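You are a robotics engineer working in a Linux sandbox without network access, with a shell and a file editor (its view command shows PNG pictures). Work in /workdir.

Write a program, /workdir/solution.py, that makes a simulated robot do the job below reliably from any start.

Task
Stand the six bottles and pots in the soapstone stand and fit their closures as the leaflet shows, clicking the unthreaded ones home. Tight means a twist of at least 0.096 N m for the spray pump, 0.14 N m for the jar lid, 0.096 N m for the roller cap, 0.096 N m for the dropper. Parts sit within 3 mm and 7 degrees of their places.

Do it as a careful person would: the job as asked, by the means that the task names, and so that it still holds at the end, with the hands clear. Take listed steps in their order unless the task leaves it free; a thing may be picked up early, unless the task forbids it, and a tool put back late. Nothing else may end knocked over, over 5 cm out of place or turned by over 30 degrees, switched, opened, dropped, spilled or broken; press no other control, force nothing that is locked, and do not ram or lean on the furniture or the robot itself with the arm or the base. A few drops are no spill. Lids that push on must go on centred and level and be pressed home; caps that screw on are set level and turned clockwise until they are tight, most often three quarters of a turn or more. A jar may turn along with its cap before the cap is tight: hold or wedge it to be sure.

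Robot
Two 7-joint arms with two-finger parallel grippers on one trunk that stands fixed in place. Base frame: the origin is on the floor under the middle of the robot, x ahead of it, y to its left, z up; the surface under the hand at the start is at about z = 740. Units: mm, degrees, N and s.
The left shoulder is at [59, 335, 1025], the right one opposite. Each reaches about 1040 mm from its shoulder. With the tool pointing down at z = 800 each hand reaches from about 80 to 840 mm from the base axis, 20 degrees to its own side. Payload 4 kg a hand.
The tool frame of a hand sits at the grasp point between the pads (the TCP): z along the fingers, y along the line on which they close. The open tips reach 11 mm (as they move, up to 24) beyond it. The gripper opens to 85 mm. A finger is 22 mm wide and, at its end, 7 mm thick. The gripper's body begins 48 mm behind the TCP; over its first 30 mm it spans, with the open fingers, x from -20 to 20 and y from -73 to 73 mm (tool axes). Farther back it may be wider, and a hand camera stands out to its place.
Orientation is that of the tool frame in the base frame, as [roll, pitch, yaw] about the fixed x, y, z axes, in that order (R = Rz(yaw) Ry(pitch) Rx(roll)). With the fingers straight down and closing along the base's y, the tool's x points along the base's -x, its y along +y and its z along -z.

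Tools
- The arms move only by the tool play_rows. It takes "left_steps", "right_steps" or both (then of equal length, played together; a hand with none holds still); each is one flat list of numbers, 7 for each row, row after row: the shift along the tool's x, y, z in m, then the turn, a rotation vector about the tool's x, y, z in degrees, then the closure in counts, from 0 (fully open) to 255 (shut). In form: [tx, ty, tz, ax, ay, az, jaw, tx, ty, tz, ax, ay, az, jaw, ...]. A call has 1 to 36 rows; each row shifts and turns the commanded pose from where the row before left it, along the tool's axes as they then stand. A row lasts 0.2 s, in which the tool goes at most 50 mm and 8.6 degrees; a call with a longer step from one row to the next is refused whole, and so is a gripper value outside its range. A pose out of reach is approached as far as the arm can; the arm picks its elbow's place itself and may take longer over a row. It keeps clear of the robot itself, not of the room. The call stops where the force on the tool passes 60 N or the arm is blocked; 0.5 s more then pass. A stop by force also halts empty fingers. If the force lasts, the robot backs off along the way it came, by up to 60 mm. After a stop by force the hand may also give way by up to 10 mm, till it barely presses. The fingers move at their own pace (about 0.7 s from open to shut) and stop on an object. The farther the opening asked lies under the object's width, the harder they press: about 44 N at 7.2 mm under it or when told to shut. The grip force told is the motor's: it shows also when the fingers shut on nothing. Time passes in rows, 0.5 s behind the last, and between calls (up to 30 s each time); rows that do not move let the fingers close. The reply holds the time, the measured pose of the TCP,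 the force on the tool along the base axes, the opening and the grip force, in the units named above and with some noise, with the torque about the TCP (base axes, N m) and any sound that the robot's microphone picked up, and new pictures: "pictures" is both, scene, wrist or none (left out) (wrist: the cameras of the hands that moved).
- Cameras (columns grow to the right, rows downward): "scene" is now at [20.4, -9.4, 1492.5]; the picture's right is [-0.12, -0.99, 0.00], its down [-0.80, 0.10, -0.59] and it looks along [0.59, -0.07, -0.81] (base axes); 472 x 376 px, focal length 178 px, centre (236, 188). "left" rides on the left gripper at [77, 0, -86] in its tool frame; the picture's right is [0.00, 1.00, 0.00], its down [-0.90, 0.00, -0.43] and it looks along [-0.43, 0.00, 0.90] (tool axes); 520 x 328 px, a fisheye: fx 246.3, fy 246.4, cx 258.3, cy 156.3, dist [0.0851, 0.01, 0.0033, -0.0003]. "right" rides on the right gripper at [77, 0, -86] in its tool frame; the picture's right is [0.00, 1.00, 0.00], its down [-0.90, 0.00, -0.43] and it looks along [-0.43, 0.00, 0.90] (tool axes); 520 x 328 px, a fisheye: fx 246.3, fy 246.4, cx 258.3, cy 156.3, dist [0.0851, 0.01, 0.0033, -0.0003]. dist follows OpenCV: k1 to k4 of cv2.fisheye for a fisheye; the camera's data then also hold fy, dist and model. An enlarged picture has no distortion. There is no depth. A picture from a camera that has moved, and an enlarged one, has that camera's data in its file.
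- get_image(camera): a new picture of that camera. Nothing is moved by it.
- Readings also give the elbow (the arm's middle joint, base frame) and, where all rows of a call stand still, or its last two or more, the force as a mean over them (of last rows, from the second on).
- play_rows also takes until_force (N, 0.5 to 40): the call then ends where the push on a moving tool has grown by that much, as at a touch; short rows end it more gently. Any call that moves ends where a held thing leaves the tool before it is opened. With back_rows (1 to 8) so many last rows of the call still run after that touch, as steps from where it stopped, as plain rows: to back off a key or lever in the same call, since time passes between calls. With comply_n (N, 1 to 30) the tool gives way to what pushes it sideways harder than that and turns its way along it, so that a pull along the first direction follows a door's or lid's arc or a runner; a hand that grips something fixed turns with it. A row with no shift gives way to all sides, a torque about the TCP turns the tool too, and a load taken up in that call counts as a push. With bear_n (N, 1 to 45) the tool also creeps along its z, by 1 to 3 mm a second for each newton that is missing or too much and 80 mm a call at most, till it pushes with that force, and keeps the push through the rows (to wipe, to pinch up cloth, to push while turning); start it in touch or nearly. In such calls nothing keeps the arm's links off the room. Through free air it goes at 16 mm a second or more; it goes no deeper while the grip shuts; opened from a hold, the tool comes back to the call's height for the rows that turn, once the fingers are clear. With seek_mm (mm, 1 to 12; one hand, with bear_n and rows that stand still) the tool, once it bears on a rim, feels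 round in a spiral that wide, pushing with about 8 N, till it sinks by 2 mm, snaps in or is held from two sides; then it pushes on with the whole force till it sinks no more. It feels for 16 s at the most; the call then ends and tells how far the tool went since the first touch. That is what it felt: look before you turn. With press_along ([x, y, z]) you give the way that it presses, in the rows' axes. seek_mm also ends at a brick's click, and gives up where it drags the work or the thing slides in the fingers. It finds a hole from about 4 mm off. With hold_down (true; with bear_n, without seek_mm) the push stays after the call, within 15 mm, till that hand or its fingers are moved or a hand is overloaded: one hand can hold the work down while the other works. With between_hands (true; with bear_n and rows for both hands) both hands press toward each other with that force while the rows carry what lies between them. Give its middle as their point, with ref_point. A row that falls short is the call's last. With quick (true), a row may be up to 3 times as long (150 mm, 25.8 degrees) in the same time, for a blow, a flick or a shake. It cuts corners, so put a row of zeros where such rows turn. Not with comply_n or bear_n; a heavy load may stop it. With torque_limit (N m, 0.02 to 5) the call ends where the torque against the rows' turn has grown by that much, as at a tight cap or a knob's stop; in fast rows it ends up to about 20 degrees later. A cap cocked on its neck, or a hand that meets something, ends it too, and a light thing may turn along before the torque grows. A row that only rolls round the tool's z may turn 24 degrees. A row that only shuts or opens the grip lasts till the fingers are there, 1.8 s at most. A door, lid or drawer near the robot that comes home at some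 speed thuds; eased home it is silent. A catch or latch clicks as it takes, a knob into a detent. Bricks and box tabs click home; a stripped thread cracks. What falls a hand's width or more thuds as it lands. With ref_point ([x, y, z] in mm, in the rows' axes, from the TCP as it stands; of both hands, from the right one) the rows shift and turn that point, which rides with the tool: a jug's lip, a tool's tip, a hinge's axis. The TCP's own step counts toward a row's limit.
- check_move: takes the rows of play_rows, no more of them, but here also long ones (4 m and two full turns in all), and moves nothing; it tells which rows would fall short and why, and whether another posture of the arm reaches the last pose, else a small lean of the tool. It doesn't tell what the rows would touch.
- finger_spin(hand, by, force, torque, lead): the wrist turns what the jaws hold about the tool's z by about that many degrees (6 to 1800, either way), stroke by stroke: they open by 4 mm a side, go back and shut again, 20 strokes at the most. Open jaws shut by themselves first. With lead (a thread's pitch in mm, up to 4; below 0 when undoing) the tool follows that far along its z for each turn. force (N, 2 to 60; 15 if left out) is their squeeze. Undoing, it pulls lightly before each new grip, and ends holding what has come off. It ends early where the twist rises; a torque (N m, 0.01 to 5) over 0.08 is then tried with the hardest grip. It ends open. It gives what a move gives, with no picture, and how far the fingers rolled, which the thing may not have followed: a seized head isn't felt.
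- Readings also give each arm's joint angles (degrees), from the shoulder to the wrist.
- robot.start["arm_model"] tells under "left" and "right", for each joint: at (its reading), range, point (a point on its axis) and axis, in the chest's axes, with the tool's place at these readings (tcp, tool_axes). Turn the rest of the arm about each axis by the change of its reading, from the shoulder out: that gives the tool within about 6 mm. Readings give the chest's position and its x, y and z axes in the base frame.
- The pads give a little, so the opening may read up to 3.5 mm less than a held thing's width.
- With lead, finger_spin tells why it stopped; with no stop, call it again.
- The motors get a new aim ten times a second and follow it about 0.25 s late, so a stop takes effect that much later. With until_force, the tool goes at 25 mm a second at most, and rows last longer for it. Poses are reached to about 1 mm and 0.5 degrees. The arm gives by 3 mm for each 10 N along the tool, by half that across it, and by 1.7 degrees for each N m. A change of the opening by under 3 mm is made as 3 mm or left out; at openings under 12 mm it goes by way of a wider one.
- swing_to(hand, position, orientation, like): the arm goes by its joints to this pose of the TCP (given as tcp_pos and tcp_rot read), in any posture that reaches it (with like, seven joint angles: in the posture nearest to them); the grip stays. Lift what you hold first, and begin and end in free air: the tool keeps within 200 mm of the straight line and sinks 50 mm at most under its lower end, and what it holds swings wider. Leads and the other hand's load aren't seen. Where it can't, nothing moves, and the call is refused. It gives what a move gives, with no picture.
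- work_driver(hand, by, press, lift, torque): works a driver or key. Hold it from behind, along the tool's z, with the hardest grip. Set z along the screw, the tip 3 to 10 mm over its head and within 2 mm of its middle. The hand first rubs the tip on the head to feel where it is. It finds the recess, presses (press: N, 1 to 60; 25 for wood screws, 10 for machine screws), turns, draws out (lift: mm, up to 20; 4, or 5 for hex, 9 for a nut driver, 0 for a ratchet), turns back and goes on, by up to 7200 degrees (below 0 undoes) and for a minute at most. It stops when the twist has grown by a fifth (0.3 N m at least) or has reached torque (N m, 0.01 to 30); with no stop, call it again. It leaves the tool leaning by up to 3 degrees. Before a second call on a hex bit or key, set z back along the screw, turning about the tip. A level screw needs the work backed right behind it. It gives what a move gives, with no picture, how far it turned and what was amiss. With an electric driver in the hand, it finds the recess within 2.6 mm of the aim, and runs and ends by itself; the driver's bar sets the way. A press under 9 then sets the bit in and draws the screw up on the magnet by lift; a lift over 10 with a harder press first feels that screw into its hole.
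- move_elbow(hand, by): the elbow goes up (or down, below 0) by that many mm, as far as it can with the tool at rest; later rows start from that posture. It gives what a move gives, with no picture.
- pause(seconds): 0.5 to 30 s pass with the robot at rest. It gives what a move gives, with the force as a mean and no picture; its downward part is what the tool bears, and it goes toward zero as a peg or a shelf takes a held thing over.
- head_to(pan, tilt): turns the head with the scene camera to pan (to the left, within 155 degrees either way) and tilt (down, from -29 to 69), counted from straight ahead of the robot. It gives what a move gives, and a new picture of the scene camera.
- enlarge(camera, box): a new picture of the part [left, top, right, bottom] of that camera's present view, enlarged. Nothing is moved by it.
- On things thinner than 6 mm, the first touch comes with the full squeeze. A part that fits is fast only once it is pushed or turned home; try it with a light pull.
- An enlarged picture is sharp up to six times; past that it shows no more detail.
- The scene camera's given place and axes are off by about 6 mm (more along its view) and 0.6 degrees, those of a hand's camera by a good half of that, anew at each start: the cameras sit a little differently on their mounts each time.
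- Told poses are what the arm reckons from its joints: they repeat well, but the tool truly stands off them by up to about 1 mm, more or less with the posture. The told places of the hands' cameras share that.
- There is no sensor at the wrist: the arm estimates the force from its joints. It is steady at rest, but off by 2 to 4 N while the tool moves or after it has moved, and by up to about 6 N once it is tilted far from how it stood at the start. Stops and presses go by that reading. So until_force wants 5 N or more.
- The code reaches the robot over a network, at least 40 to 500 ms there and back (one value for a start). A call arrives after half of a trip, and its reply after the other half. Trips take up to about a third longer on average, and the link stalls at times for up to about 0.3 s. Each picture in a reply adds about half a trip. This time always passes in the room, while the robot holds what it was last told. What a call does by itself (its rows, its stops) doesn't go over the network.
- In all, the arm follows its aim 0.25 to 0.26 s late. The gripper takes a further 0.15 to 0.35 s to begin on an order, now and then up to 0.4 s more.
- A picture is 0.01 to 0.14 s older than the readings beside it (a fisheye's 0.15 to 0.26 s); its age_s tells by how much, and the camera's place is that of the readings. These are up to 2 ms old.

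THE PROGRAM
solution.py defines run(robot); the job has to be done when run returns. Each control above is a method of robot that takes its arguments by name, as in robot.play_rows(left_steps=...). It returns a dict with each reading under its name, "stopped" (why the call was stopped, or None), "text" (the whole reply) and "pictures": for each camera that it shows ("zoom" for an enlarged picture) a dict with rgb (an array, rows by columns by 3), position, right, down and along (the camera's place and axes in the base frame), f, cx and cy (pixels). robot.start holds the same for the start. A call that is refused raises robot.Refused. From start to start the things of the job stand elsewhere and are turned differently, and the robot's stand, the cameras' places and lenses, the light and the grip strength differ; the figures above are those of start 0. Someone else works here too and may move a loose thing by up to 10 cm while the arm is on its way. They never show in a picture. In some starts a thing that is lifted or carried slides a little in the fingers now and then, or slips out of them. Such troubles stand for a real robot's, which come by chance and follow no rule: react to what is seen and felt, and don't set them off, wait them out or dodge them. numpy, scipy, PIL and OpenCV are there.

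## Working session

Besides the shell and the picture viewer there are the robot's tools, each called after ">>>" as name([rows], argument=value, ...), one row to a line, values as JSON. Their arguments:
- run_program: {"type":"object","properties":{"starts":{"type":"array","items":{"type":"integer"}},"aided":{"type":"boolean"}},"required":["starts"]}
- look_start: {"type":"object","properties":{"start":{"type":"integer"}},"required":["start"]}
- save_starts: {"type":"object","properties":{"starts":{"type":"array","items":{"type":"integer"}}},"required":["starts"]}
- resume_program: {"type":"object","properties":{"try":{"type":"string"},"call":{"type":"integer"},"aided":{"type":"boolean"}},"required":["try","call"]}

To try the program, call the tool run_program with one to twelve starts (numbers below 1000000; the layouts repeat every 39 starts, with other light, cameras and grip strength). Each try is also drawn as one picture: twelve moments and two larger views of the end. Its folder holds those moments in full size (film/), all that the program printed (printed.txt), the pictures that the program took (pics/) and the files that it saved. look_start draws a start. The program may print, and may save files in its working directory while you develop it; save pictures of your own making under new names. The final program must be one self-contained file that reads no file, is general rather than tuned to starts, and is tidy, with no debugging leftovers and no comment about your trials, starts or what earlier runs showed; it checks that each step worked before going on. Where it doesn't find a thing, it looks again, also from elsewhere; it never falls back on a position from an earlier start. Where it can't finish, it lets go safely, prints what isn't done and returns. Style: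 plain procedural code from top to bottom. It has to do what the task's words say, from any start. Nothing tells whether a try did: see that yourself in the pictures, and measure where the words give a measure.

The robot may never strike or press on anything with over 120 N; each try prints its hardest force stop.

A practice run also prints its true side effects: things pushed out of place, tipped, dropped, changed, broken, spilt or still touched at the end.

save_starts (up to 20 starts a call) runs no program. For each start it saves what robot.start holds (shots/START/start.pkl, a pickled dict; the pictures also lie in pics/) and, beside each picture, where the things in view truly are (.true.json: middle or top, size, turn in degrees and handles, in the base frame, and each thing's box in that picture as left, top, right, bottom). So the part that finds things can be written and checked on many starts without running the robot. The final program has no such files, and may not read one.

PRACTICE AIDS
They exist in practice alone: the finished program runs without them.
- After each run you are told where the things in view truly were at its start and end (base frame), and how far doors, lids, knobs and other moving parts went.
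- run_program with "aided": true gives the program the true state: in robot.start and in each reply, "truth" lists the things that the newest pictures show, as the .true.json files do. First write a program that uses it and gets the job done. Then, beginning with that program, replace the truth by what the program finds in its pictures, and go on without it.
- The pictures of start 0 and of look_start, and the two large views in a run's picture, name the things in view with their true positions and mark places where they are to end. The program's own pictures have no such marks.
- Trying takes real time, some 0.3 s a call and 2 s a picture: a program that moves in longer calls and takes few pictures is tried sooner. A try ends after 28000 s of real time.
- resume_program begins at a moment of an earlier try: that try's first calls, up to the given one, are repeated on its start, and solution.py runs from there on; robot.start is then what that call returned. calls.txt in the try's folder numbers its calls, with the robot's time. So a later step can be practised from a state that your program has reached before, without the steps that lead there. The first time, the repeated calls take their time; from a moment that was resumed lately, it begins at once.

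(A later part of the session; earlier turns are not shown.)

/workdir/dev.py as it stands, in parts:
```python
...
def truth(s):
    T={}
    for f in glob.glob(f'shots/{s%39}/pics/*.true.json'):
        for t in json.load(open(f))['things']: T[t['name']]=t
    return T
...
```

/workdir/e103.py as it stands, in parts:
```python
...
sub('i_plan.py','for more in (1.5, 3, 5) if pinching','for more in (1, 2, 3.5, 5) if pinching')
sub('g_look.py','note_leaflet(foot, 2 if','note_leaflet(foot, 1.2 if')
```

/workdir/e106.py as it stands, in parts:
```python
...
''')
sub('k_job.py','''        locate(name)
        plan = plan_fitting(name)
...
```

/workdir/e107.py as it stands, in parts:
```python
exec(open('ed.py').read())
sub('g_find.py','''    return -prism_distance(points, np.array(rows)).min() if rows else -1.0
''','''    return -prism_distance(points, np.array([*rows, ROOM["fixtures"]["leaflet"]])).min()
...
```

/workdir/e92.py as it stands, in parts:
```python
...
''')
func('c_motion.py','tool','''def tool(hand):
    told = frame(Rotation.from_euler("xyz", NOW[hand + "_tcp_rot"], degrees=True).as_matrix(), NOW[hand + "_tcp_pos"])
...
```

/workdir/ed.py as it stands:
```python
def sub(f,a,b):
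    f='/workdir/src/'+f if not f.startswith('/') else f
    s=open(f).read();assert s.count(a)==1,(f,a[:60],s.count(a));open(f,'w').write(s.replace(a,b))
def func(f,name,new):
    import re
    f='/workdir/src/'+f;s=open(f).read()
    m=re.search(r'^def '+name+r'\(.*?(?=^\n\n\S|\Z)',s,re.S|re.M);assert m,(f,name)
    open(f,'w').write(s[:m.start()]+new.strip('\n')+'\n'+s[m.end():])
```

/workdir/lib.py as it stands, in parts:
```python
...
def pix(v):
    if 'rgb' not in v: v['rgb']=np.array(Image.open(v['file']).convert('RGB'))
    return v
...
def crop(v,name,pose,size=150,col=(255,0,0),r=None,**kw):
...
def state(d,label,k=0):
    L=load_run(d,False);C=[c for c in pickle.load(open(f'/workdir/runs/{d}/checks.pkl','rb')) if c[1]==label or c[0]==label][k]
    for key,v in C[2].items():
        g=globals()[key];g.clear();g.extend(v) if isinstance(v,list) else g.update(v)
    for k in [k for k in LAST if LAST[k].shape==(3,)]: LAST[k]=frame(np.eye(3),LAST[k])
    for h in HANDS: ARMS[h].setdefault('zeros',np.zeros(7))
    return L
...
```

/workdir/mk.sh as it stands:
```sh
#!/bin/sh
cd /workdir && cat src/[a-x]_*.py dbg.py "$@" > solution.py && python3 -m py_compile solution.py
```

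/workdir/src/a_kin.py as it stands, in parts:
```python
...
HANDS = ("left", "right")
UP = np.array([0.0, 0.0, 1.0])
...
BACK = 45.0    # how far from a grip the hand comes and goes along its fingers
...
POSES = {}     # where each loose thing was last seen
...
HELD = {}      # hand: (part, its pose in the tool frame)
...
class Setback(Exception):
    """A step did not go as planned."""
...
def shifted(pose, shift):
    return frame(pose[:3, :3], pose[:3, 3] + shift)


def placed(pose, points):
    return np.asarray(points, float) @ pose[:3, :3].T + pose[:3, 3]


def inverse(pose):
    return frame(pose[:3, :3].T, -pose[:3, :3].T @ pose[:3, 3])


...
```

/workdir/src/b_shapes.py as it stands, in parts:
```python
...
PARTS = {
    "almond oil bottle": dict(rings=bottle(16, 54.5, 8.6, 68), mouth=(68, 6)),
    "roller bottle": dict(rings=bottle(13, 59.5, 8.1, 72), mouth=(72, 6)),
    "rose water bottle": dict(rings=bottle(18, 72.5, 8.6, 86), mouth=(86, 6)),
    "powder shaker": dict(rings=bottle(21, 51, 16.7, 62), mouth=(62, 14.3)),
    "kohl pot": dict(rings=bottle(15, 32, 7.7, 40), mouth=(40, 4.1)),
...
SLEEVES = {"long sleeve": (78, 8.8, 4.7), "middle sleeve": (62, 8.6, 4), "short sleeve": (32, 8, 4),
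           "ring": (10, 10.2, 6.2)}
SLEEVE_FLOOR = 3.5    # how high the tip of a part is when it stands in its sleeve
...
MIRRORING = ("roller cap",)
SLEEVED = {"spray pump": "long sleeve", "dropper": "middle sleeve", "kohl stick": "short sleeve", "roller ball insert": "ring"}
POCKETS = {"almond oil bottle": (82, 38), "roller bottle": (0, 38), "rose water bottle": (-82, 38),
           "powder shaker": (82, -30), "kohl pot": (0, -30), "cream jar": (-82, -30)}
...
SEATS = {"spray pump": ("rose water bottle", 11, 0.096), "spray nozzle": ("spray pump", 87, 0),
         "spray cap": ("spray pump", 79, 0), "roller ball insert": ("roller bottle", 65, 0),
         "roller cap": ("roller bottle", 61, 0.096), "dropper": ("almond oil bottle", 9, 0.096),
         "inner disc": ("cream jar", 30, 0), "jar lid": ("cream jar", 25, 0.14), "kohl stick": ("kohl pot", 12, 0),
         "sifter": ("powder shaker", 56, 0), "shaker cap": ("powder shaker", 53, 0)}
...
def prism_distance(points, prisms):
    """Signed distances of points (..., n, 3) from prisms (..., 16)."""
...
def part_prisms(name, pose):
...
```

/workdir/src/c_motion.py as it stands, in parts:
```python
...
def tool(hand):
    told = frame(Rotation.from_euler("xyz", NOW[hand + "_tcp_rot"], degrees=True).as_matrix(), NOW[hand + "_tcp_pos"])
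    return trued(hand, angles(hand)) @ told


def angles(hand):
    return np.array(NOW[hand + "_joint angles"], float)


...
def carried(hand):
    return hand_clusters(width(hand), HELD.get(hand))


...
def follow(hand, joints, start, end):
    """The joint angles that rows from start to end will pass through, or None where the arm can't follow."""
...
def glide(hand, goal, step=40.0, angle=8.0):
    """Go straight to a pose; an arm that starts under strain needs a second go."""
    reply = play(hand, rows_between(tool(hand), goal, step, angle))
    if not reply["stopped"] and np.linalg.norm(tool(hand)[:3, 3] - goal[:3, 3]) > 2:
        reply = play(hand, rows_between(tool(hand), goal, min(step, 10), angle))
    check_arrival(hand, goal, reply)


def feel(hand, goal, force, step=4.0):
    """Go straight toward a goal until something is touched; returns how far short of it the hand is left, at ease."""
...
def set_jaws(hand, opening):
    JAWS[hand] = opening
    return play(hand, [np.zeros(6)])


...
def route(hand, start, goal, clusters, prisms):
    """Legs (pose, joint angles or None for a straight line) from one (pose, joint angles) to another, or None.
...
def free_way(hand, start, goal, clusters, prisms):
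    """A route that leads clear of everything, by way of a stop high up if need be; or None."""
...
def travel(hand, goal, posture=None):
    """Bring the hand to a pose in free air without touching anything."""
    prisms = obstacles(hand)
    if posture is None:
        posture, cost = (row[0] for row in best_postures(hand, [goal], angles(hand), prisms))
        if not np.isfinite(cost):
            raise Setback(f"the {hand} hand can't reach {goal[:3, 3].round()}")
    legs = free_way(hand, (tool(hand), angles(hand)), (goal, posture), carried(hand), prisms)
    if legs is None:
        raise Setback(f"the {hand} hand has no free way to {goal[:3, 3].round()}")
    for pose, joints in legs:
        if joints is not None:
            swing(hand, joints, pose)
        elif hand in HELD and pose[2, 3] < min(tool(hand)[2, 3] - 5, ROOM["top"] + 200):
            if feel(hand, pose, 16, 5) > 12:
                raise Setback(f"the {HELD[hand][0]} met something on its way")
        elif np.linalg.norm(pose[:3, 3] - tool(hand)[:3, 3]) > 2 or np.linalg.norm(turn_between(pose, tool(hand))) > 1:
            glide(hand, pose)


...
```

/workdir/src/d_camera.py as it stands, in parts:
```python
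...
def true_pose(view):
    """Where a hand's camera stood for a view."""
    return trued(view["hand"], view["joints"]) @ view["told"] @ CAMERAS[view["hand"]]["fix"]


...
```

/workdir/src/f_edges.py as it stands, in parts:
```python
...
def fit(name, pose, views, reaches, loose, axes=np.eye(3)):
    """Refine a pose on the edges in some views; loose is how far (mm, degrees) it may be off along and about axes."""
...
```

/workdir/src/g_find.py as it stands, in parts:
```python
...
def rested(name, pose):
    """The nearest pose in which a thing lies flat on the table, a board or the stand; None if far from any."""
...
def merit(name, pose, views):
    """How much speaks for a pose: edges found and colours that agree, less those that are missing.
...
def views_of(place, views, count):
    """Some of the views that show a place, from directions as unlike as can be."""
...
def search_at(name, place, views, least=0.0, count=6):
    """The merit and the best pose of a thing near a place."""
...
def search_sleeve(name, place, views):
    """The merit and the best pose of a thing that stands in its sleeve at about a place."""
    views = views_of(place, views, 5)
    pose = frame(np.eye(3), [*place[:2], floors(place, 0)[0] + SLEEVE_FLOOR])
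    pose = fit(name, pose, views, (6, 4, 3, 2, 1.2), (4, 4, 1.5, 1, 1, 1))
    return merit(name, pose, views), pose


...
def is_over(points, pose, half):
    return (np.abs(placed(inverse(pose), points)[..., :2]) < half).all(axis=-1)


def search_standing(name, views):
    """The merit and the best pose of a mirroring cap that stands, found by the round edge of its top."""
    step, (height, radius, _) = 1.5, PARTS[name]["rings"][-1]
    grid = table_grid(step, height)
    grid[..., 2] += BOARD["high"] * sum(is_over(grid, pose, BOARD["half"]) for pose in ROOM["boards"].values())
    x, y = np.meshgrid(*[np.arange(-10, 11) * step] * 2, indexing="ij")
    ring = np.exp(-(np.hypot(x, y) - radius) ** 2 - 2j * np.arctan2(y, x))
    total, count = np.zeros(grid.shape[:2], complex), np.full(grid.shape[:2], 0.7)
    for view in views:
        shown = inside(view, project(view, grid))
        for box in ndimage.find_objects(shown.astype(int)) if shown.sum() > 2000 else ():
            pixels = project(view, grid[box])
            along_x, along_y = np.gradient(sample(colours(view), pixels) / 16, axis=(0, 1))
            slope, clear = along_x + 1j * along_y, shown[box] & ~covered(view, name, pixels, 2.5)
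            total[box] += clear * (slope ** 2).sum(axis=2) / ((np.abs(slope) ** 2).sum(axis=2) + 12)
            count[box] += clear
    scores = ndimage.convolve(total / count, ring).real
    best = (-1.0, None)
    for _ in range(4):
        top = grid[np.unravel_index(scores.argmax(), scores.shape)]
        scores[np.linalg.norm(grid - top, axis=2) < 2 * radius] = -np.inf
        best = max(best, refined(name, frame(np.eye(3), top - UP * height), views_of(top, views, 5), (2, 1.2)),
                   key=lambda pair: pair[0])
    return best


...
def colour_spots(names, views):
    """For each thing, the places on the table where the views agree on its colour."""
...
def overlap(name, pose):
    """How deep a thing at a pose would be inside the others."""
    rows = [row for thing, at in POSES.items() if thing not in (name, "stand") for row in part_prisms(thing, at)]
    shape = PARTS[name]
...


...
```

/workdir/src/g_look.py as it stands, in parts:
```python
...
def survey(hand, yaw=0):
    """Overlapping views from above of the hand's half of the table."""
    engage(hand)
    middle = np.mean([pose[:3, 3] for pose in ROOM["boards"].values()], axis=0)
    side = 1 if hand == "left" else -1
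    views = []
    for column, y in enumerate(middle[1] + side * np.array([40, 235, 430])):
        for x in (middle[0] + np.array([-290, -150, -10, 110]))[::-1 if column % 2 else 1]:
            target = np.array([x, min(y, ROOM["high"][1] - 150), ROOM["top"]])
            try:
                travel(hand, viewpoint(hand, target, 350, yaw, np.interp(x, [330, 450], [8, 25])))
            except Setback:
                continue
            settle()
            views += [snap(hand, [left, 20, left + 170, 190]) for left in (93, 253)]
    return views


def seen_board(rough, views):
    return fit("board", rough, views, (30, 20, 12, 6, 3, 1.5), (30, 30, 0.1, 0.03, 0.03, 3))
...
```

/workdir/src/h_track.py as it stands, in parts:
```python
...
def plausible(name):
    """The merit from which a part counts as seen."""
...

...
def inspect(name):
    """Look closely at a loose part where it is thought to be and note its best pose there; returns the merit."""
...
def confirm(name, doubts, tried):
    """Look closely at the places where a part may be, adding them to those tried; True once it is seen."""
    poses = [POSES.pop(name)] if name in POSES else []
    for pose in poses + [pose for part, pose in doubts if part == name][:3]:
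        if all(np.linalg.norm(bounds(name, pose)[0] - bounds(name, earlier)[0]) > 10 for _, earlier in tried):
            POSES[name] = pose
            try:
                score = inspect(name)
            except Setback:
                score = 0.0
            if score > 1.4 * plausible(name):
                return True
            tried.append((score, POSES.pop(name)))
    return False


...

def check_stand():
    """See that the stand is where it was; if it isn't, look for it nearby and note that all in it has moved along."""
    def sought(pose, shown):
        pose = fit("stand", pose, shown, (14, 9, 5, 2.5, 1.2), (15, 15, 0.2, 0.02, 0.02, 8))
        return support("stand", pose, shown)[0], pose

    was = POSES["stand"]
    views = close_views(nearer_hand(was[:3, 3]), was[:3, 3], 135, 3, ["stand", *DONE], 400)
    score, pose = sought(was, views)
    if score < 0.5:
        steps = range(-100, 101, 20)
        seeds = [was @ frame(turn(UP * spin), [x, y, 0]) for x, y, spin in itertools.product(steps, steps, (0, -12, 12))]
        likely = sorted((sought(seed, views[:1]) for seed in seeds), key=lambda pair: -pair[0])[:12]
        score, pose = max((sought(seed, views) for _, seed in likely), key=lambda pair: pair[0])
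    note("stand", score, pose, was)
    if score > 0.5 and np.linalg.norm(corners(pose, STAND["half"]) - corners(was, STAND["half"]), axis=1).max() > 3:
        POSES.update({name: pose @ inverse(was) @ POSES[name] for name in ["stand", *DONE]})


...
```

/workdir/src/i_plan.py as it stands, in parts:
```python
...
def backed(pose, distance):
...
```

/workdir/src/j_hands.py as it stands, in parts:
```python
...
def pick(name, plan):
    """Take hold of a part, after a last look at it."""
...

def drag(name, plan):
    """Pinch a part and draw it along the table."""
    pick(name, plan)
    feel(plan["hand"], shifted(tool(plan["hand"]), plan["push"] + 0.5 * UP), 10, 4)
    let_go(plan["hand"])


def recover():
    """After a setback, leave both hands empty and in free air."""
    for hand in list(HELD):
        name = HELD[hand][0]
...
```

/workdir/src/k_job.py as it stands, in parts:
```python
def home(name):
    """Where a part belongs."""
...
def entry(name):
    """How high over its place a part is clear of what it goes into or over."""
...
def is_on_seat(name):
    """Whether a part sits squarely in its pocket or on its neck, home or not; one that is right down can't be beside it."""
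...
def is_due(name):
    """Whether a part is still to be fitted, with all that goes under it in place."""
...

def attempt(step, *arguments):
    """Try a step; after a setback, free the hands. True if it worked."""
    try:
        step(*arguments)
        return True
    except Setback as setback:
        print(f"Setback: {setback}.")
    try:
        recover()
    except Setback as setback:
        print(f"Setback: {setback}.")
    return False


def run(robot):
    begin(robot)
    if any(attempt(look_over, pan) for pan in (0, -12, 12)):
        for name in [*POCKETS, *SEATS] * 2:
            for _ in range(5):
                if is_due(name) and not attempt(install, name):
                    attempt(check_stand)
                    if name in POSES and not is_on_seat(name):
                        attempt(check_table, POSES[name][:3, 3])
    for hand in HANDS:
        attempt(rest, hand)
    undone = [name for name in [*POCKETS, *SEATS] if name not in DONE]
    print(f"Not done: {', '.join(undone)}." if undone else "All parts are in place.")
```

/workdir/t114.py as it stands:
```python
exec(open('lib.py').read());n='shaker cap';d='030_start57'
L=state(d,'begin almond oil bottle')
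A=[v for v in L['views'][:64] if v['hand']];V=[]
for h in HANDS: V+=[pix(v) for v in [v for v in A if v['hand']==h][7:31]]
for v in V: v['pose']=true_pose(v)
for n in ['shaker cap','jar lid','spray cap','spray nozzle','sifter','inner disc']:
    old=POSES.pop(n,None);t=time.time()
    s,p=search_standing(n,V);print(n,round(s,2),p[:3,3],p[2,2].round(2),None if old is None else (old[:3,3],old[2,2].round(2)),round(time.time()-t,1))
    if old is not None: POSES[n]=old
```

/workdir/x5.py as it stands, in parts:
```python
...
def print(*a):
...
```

```bash
cd /workdir && grep -n "roller cap" runs/030_start155/notes.txt | cut -c1-170 | head -24; sed -n '/^def part_prisms/,/^def /p' src/b_shapes.py; cat > t116.py <<'E'
exec(open('lib.py').read());n='roller cap';d='030_start155'
L=state(d,'begin roller cap')
print(POSES[n],POSES['stand'],truth(38).get(n))
A=[v for v in L['views'][:64] if v['hand']];V=[]
for h in HANDS: V+=[pix(v) for v in [v for v in A if v['hand']==h][7:31]]
for v in V: v['pose']=true_pose(v)
ph=POSES[n]
L=state(d,'begin almond oil bottle');ph0=POSES.pop(n);print(ph0)
s,p=search_standing(n,V);print(s,p[:3,3])
s2,p2=search_at(n,[545,153],V);print(s2,p2[:3,2:].T)
W=views_of(p2[:3,3],V,4);W2=views_of(ph0[:3,3],V,4);print(merit(n,ph0,W2))
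Image.fromarray(np.vstack([np.hstack([crop(v,n,p2,300,r=45) for v in W]),np.hstack([crop(v,n,ph0,300,r=45) for v in W2])])).save('/tmp/a.png')
E
python t116.py
```

```text
145:868 1252s v289 CHECKPOINT begin roller cap
146:884 1271s v293 inspect roller cap 0.10 <[562.5 -82.4 752.4] t91.1> (0.10 -0.05)
147:884 1271s v293 plan roller cap None None
148:884 1271s v293 SETBACK roller cap there is no way to grip the roller cap
149:884 1271s v293 PRINT Setback: there is no way to grip the roller cap.
152:944 1342s v320 CHECKPOINT begin roller cap
153:959 1362s v324 inspect roller cap 0.22 <[562.4 -72.8 752.3] t92.8> (0.19 0.22)
154:959 1362s v324 plan roller cap None None
155:959 1362s v324 SETBACK roller cap there is no way to grip the roller cap
156:959 1362s v324 PRINT Setback: there is no way to grip the roller cap.
159:1017 1430s v351 CHECKPOINT begin roller cap
160:1030 1450s v355 inspect roller cap 0.14 <[562.1 -74.2 753.4] t93.1> (0.14 0.14)
161:1030 1450s v355 plan roller cap None None
162:1030 1450s v355 SETBACK roller cap there is no way to grip the roller cap
163:1030 1450s v355 PRINT Setback: there is no way to grip the roller cap.
324:1534 2308s v468 PRINT Not done: rose water bottle, spray pump, spray nozzle, spray cap, roller cap.
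def part_prisms(name, pose):
    if name == "stand":
        return [prism(pose, *STAND["half"], -STAND["high"], 0)]
    stack = []
    rings = PARTS[name]["rings"]
    for below, above in zip(rings[:-1], rings[1:]):
        _, half, corner = max(below, above, key=lambda ring: ring[1])
        if above[0] - below[0] < 0.1:
            continue
        if stack and abs(stack[-1][2] - half) < 1.7:
            stack[-1][1:] = [above[0], *max(stack[-1][2:], [half, corner])]
        else:
            stack.append([below[0], above[0], half, corner])
    return [prism(pose, half, half, low, high, corner) for low, high, half, corner in stack]


def ring_points(rings):
[[  0.    -0.02   1.   562.65]
 [ -0.     1.     0.02 -82.57]
 [ -1.    -0.     0.   751.12]
 [  0.     0.     0.     1.  ]] [[  0.     1.    -0.   631.94]
 [ -1.     0.    -0.   -60.91]
 [ -0.     0.     1.   763.02]
 [  0.     0.     0.     1.  ]] {'name': 'roller cap', 'centre': [545.0, 153.0, 762.0], 'size': [24.0, 24.0, 30.0], 'yaw': 112.0, 'tilt': 90, 'foot_top_z': [750.0, 774.0], 'box': [225, 153, 244, 171]}
[[  0.    -0.02   1.   562.65]
 [ -0.     1.     0.02 -82.57]
 [ -1.    -0.     0.   751.12]
 [  0.     0.     0.     1.  ]]
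0.09689279892323162 [ 578.96 -642.88  740.  ]
0.1890395183423377 [[  0.35  -0.94   0.  ]
 [538.99 168.57 762.19]]
0.43386594635928855
```

View /tmp/a.png

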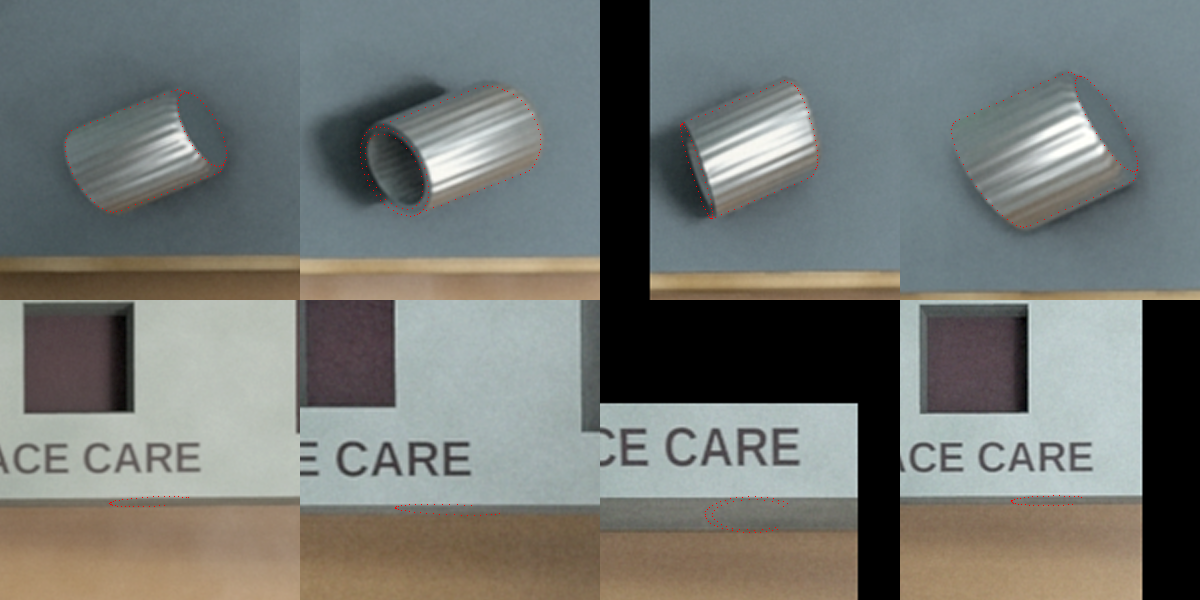

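```bash
cd /workdir && cat ed.py; cat x5.py; grep -n "firm" src/*.py; sed -n 1,40p src/a_kin.py
```

```text
def sub(f,a,b):
    f='/workdir/src/'+f if not f.startswith('/') else f
    s=open(f).read();assert s.count(a)==1,(f,a[:60],s.count(a));open(f,'w').write(s.replace(a,b))
def func(f,name,new):
    import re
    f='/workdir/src/'+f;s=open(f).read()
    m=re.search(r'^def '+name+r'\(.*?(?=^\n\n\S|\Z)',s,re.S|re.M);assert m,(f,name)
    open(f,'w').write(s[:m.start()]+new.strip('\n')+'\n'+s[m.end():])
_install, _run, _begin, _look_over = install, run, begin, look_over
def install(name):
    import traceback
    DBG["tag"] = name
    checkpoint(f"begin {name}")
    try:
        _install(name)
    except Setback as e:
        note("SETBACK", name, e)
        raise
    except Exception:
        note("ERROR", traceback.format_exc()[-700:])
        raise Setback("error")
    finally:
        dump()
def look_over(pan):
    DBG["tag"] = "survey"
    if "BLOB" not in globals():
        _look_over(pan)
def begin(robot):
    restore(robot, BLOB) if "BLOB" in globals() else _begin(robot)
def print(*a):
    note("PRINT", *a)
def run(robot):
    import builtins, resource
    try:
        _run(robot)
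        builtins.print("not done:", [n for n in GRIPS if n not in DONE], round(_time.process_time()), resource.getrusage(0).ru_maxrss // 1024)
    finally:
        dump()
_look_seated, _due5 = look_seated, is_due
def look_seated(name):
    try: _look_seated(name)
    finally:
        t = DBG.get("truth", {}).get(name.replace("kohl stick", "kohl stopper"))
        if t: note("  TRUE", name, t["centre"], t["foot_top_z"], t["tilt"], "seat", t["centre"][2] - PARTS[name]["height"] / 2 - 750)
def is_due(name):
    DBG.setdefault("tries", {})
    ok = _due5(name) and DBG["tries"].get(name, 0) < globals().get("CAP", 3)
    if ok: DBG["tries"][name] = DBG["tries"].get(name, 0) + 1
    return ok
src/h_track.py:133:def confirm(name, doubts, tried):
src/h_track.py:152:    if confirm(name, doubts, tried):
src/h_track.py:163:        if confirm(name, doubts, tried):
src/h_track.py:240:            confirm(name, doubts, [])
src/h_track.py:245:                confirm(name, doubts, [])
src/i_plan.py:160:                                  "firm": name in POCKETS and grip_cost[k] > 2, "start": starts[start], "goal": goals[goal]},
src/i_plan.py:330:                                    "start": POSES[name], "grip": inverse(POSES[name]) @ picks[k], "firm": True})
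src/j_hands.py:3:def squeeze(hand, size, firm=False):
src/j_hands.py:4:    """Close the jaws on a part: lightly on a wide one unless told to be firm, and hard on a narrow one."""
src/j_hands.py:5:    set_jaws(hand, 0 if firm or size <= 20 else size - 3.5)
src/j_hands.py:43:        squeeze(hand, plan["size"], plan["firm"])
import itertools

import cv2
import numpy as np
from scipy import ndimage, optimize
from scipy.spatial.transform import Rotation

HANDS = ("left", "right")
UP = np.array([0.0, 0.0, 1.0])
TABLE = 740.0
SHELF = 1530.0   # the arms stay under the height of the wall shelf
BACK = 45.0    # how far from a grip the hand comes and goes along its fingers
REST = {"left": [250, 325, 1120], "right": [280, -540, 1080]}
LINK = {}      # the robot, and whether it has lately heard a click
NOW = {}       # its newest readings
ARMS = {}      # joint axes of each arm
CAMERAS = {}   # lens, mount and measured correction of each hand's camera
ROOM = {}      # table, walls, boards and what else stays where it is
POSES = {}     # where each loose thing was last seen
LAST = {}      # the pose in which each lost thing was last known
SNAGS = []     # tool poses at which a grip went wrong
HELD = {}      # hand: (part, its pose in the tool frame)
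GRIPPED = {}   # hand: that pose when the jaws closed on the part, or after it last slid
TAKEN = {}     # hand: where that part was picked up
DONE = []      # parts that are in their places
FAST = []      # closures that have clicked home or got tight
PUSHED = []    # parts that have had a second push, once for each
RECENT = []    # the views whose colours are kept at hand
JAWS = {}      # hand: opening asked for


class Setback(Exception):
    """A step did not go as planned."""


def unit(v):
    v = np.asarray(v, float)
    return v / np.maximum(np.linalg.norm(v, axis=-1, keepdims=True), 1e-12)
```

```bash
cd /workdir && cat > e31.py <<'E'
exec(open('ed.py').read())
sub('i_plan.py','"grip": inverse(POSES[name]) @ picks[k], "firm": True})','"grip": inverse(POSES[name]) @ picks[k], "firm": False})')
func('j_hands.py','drag','''
def drag(name, plan):
    """Pinch a part, lightly lest it spring out, and draw it along the table."""
    hand = plan["hand"]
    pick(name, plan)
    feel(hand, shifted(tool(hand), plan["push"] + 0.5 * UP), 10, 4)
    POSES[name] = tool(hand) @ HELD.pop(hand)[1]
    set_jaws(hand, plan["size"] + 9)
    glide(hand, backed(tool(hand), BACK), 15)
''')
sub('c_motion.py','''    legs = free_way(hand, (tool(hand), angles(hand)), (goal, posture), carried(hand), prisms)
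    if legs is None:
''','''    start, clusters = (tool(hand), angles(hand)), carried(hand)
    legs = free_way(hand, start, (goal, posture), clusters, prisms)
    for stop in [shifted(start[0], way_out) for way_out in ([0, 0, 60], [-90, 0, 90], [-180, 0, 150], [0, 0, -60])]:
        path = follow(hand, start[1], start[0], stop) if legs is None else None
        if path is not None:
            first = route(hand, start, (stop, path[-1]), clusters, prisms)
            last = first and free_way(hand, (stop, path[-1]), (goal, posture), clusters, prisms)
            legs = last and first + last
    if legs is None:
''')
sub('g_look.py','''for left in (93, 253)]
    return views
''','''for left in (93, 253)]
    if not views:
        raise Setback(f"the {hand} hand can't look over the table")
    return views
''')
func('g_find.py','refined','''
def depth_in_stand(name, pose):
    """How deep a thing at a pose would be in the stone of the stand."""
    points = placed(pose, PARTS[name]["skin"][::3])
    solid = ~np.any([is_over(points, home(part), PARTS[part]["radius"] + 3) for part in POCKETS], axis=0)
    return -prism_distance(points[solid], np.array(part_prisms("stand", POSES["stand"]))).min(initial=0)


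def refined(name, pose, views, reaches=(4, 3, 2, 1.5, 1.2)):
    """The merit and pose that a rough pose leads to; lying flat is favoured over leaning."""
    pose = fit(name, pose, views, reaches, (8, 8, 4) + ((0.2,) * 3 if name in SLEEVES else (12,) * 3))
    score, flat = merit(name, pose, views), rested(name, pose)
    if flat is not None:
        flat = fit(name, flat, views, (2.5, 1.5, 1.2), (8, 8, 0.5, 0.3, 0.3, 12))
        score, pose = max((score, pose), (merit(name, flat, views) + 0.06, flat), key=lambda pair: pair[0])
    return score - 0.15 * max(0, depth_in_stand(name, pose) - 5), pose
''')
sub('g_find.py','''"""The merit and the best pose of a mirroring cap that stands, found by the round edge of its top."""''','''"""The merit and the best pose of a cap that stands, found by the round edge of its top, whatever its colour seems."""''')
sub('g_find.py','''x, y = np.meshgrid(*[np.arange(-10, 11) * step] * 2, indexing="ij")''','''x, y = np.meshgrid(*[np.arange(-18, 19) * step] * 2, indexing="ij")''')
func('g_find.py','search','''
def candidates(name, spots, views, tries):
    """Merit and pose of a thing at its likeliest places, its name, and whether it is in its sleeve there."""
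    found, least, sleeve = [], 0.45, SLEEVED.get(name)
    for place in [POSES[sleeve][:3, 3]] if sleeve in POSES else spots.get(sleeve, [])[:tries] * (tries > 3):
        found.append((*search_sleeve(name, place, views), name, True))
    if name in SEATS and name not in SLEEVED and tries > (3 if name in MIRRORING else 6):
        found.append((*search_standing(name, views), name, False))
    for place in spots[name][:tries]:
        found.append((*search_at(name, place, views, least), name, False))
        least = max(least, found[-1][0] + 0.15)
    return found


def search(names, views):
    """Look for things in views and note those found, the plainest first; returns the places left in doubt."""
    for enough, tries in ((0.42, 3), (0.3, 6), (0.18, 10)):
        spots = colour_spots([name for name in names if name not in POSES], views)
        found = [entry for name in spots for entry in candidates(name, spots, views, tries)]
        found.sort(key=lambda entry: -entry[0] * PARTS[entry[2]]["radius"] ** 0.3)
        for score, pose, name, sleeved in found:
            if name not in POSES and (score > max(enough, 0.35) if sleeved else score > enough and overlap(name, pose) < 3.5):
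                POSES[name] = pose
                if sleeved:
                    POSES.setdefault(SLEEVED[name], shifted(pose, -SLEEVE_FLOOR * UP))
    return [(name, pose) for score, pose, name, _ in found if name not in POSES and score > 0 and overlap(name, pose) < 6]
''')
sub('h_track.py','''def check_stand():''','''def look_elsewhere(name):
    """A part that shows only faintly and can't be taken may be a false sighting: see whether it shows better elsewhere."""
    tried = [(inspect(name), POSES[name])]
    if tried[0][0] < 0.3:
        views = [view for hand in HANDS for view in survey(hand, 35)]
        del POSES[name]
        found = sorted(candidates(name, colour_spots([name], views), views, 10), key=lambda entry: -entry[0])
        if not confirm(name, [(name, pose) for score, pose, *_ in found if score > 0 and overlap(name, pose) < 6], tried):
            POSES[name] = max(tried, key=lambda pair: pair[0])[1]


def check_stand():''')
sub('k_job.py','''            for _ in range(5):
                if is_due(name) and not attempt(install, name):
                    attempt(check_stand)
                    if name in POSES and not is_on_seat(name):
                        attempt(check_table, POSES[name][:3, 3])
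''','''            for tries in range(5):
                if is_due(name) and not attempt(install, name):
                    attempt(check_stand)
                    if name in POSES and not is_on_seat(name):
                        attempt(check_table, POSES[name][:3, 3])
                    if name in POSES and not is_on_seat(name) and tries == 1:
                        attempt(look_elsewhere, name)
''')
func('k_job.py','attempt','''
def attempt(step, *arguments):
    """Try a step; after a setback, or readings that nothing can be reckoned from, free the hands. True if it worked."""
    for action in (lambda: step(*arguments), recover):
        try:
            action()
            return action is not recover
        except (Setback, ValueError, LookupError, ArithmeticError, cv2.error) as setback:
            print(f"Setback: {setback}.")
    return False
''')
E
python e31.py && python t114.py && python t116.py | tail -4
```

```text
shaker cap 0.4 [ 491.86 -371.86  739.74] 1.0 None 2.7
jar lid 0.56 [761.25 -36.09 739.39] 1.0 (array([761.25, -36.09, 739.39]), np.float64(1.0)) 2.6
spray cap 0.61 [738.2   34.09 739.77] 1.0 (array([738.21,  34.09, 739.76]), np.float64(1.0)) 2.3
spray nozzle 0.57 [603.55 306.2  750.01] 1.0 (array([603.56, 306.21, 750.01]), np.float64(1.0)) 1.9
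sifter 0.6 [ 482.52 -478.04  740.15] 1.0 (array([ 482.52, -478.03,  740.15]), np.float64(1.0)) 2.3
inner disc 0.81 [684.44 177.17 751.  ] 1.0 (array([684.44, 177.17, 751.  ]), np.float64(1.0)) 1.9
0.09689279892323162 [ 578.96 -642.88  740.  ]
0.1890395183423377 [[  0.35  -0.94   0.  ]
 [538.99 168.57 762.19]]
0.43386594635928855
```

```bash
cd /workdir && cat > e32.py <<'E'
exec(open('ed.py').read())
sub('h_track.py','''            if score > 1.4 * plausible(name):
                return True
            tried.append((score, POSES.pop(name)))
''','''            tried.append((score, POSES[name]))
            if score > 1.4 * plausible(name):
                return True
            del POSES[name]
''')
func('h_track.py','look_elsewhere','''
def look_elsewhere(name):
    """A part that shows only faintly and can't be taken may be a false sighting: see whether it shows better elsewhere."""
    tried = [(inspect(name), POSES[name])]
    if tried[0][0] < 0.3:
        views = [view for hand in HANDS for view in survey(hand, 35)]
        here = POSES.pop(name)[:3, 3]
        found = sorted(candidates(name, colour_spots([name], views), views, 10), key=lambda entry: -entry[0])
        confirm(name, [(name, pose) for score, pose, *_ in found
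                       if score > 0 and overlap(name, pose) < 6 and np.linalg.norm(pose[:3, 3] - here) > 35], tried)
        POSES[name] = max(tried, key=lambda pair: pair[0])[1]
''')
func('k_job.py','attempt','''
def attempt(step, *arguments):
    """Try a step; after a setback, free the hands. True if it worked."""
    try:
        step(*arguments)
        return True
    except TROUBLES as trouble:
        print(f"Setback: {trouble}.")
    try:
        recover()
    except TROUBLES as trouble:
        print(f"Setback: {trouble}.")
    return False
''')
sub('a_kin.py','''    """A step did not go as planned."""
''','''    """A step did not go as planned."""


TROUBLES = (Setback, ValueError, LookupError, ArithmeticError, cv2.error)   # also pictures that nothing can be reckoned from
''')
E
python e32.py && cat par.sh && timeout 550 ./par.sh fake.py 12 15 2>&1 | tail -8 | cut -c1-200
```

```text
#!/bin/bash
# par.sh script args... : split args over two processes
export OMP_NUM_THREADS=1 OPENBLAS_NUM_THREADS=1; s=$1; shift; a=("$@"); h=$(( (${#a[@]}+1)/2 ))
python3 $s "${a[@]:0:$h}" > /tmp/o1 2>&1 & python3 $s "${a[@]:$h}" > /tmp/o2 2>&1; wait; cat /tmp/o1 /tmp/o2
== 12 43s swings 105
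== 15 47s swings 84
```

```bash
cd /workdir && ./mk.sh x5.py && python -c "import ast;ast.parse(open('solution.py').read())" && cp -r src old/src_031
```

```text
(no output)
```

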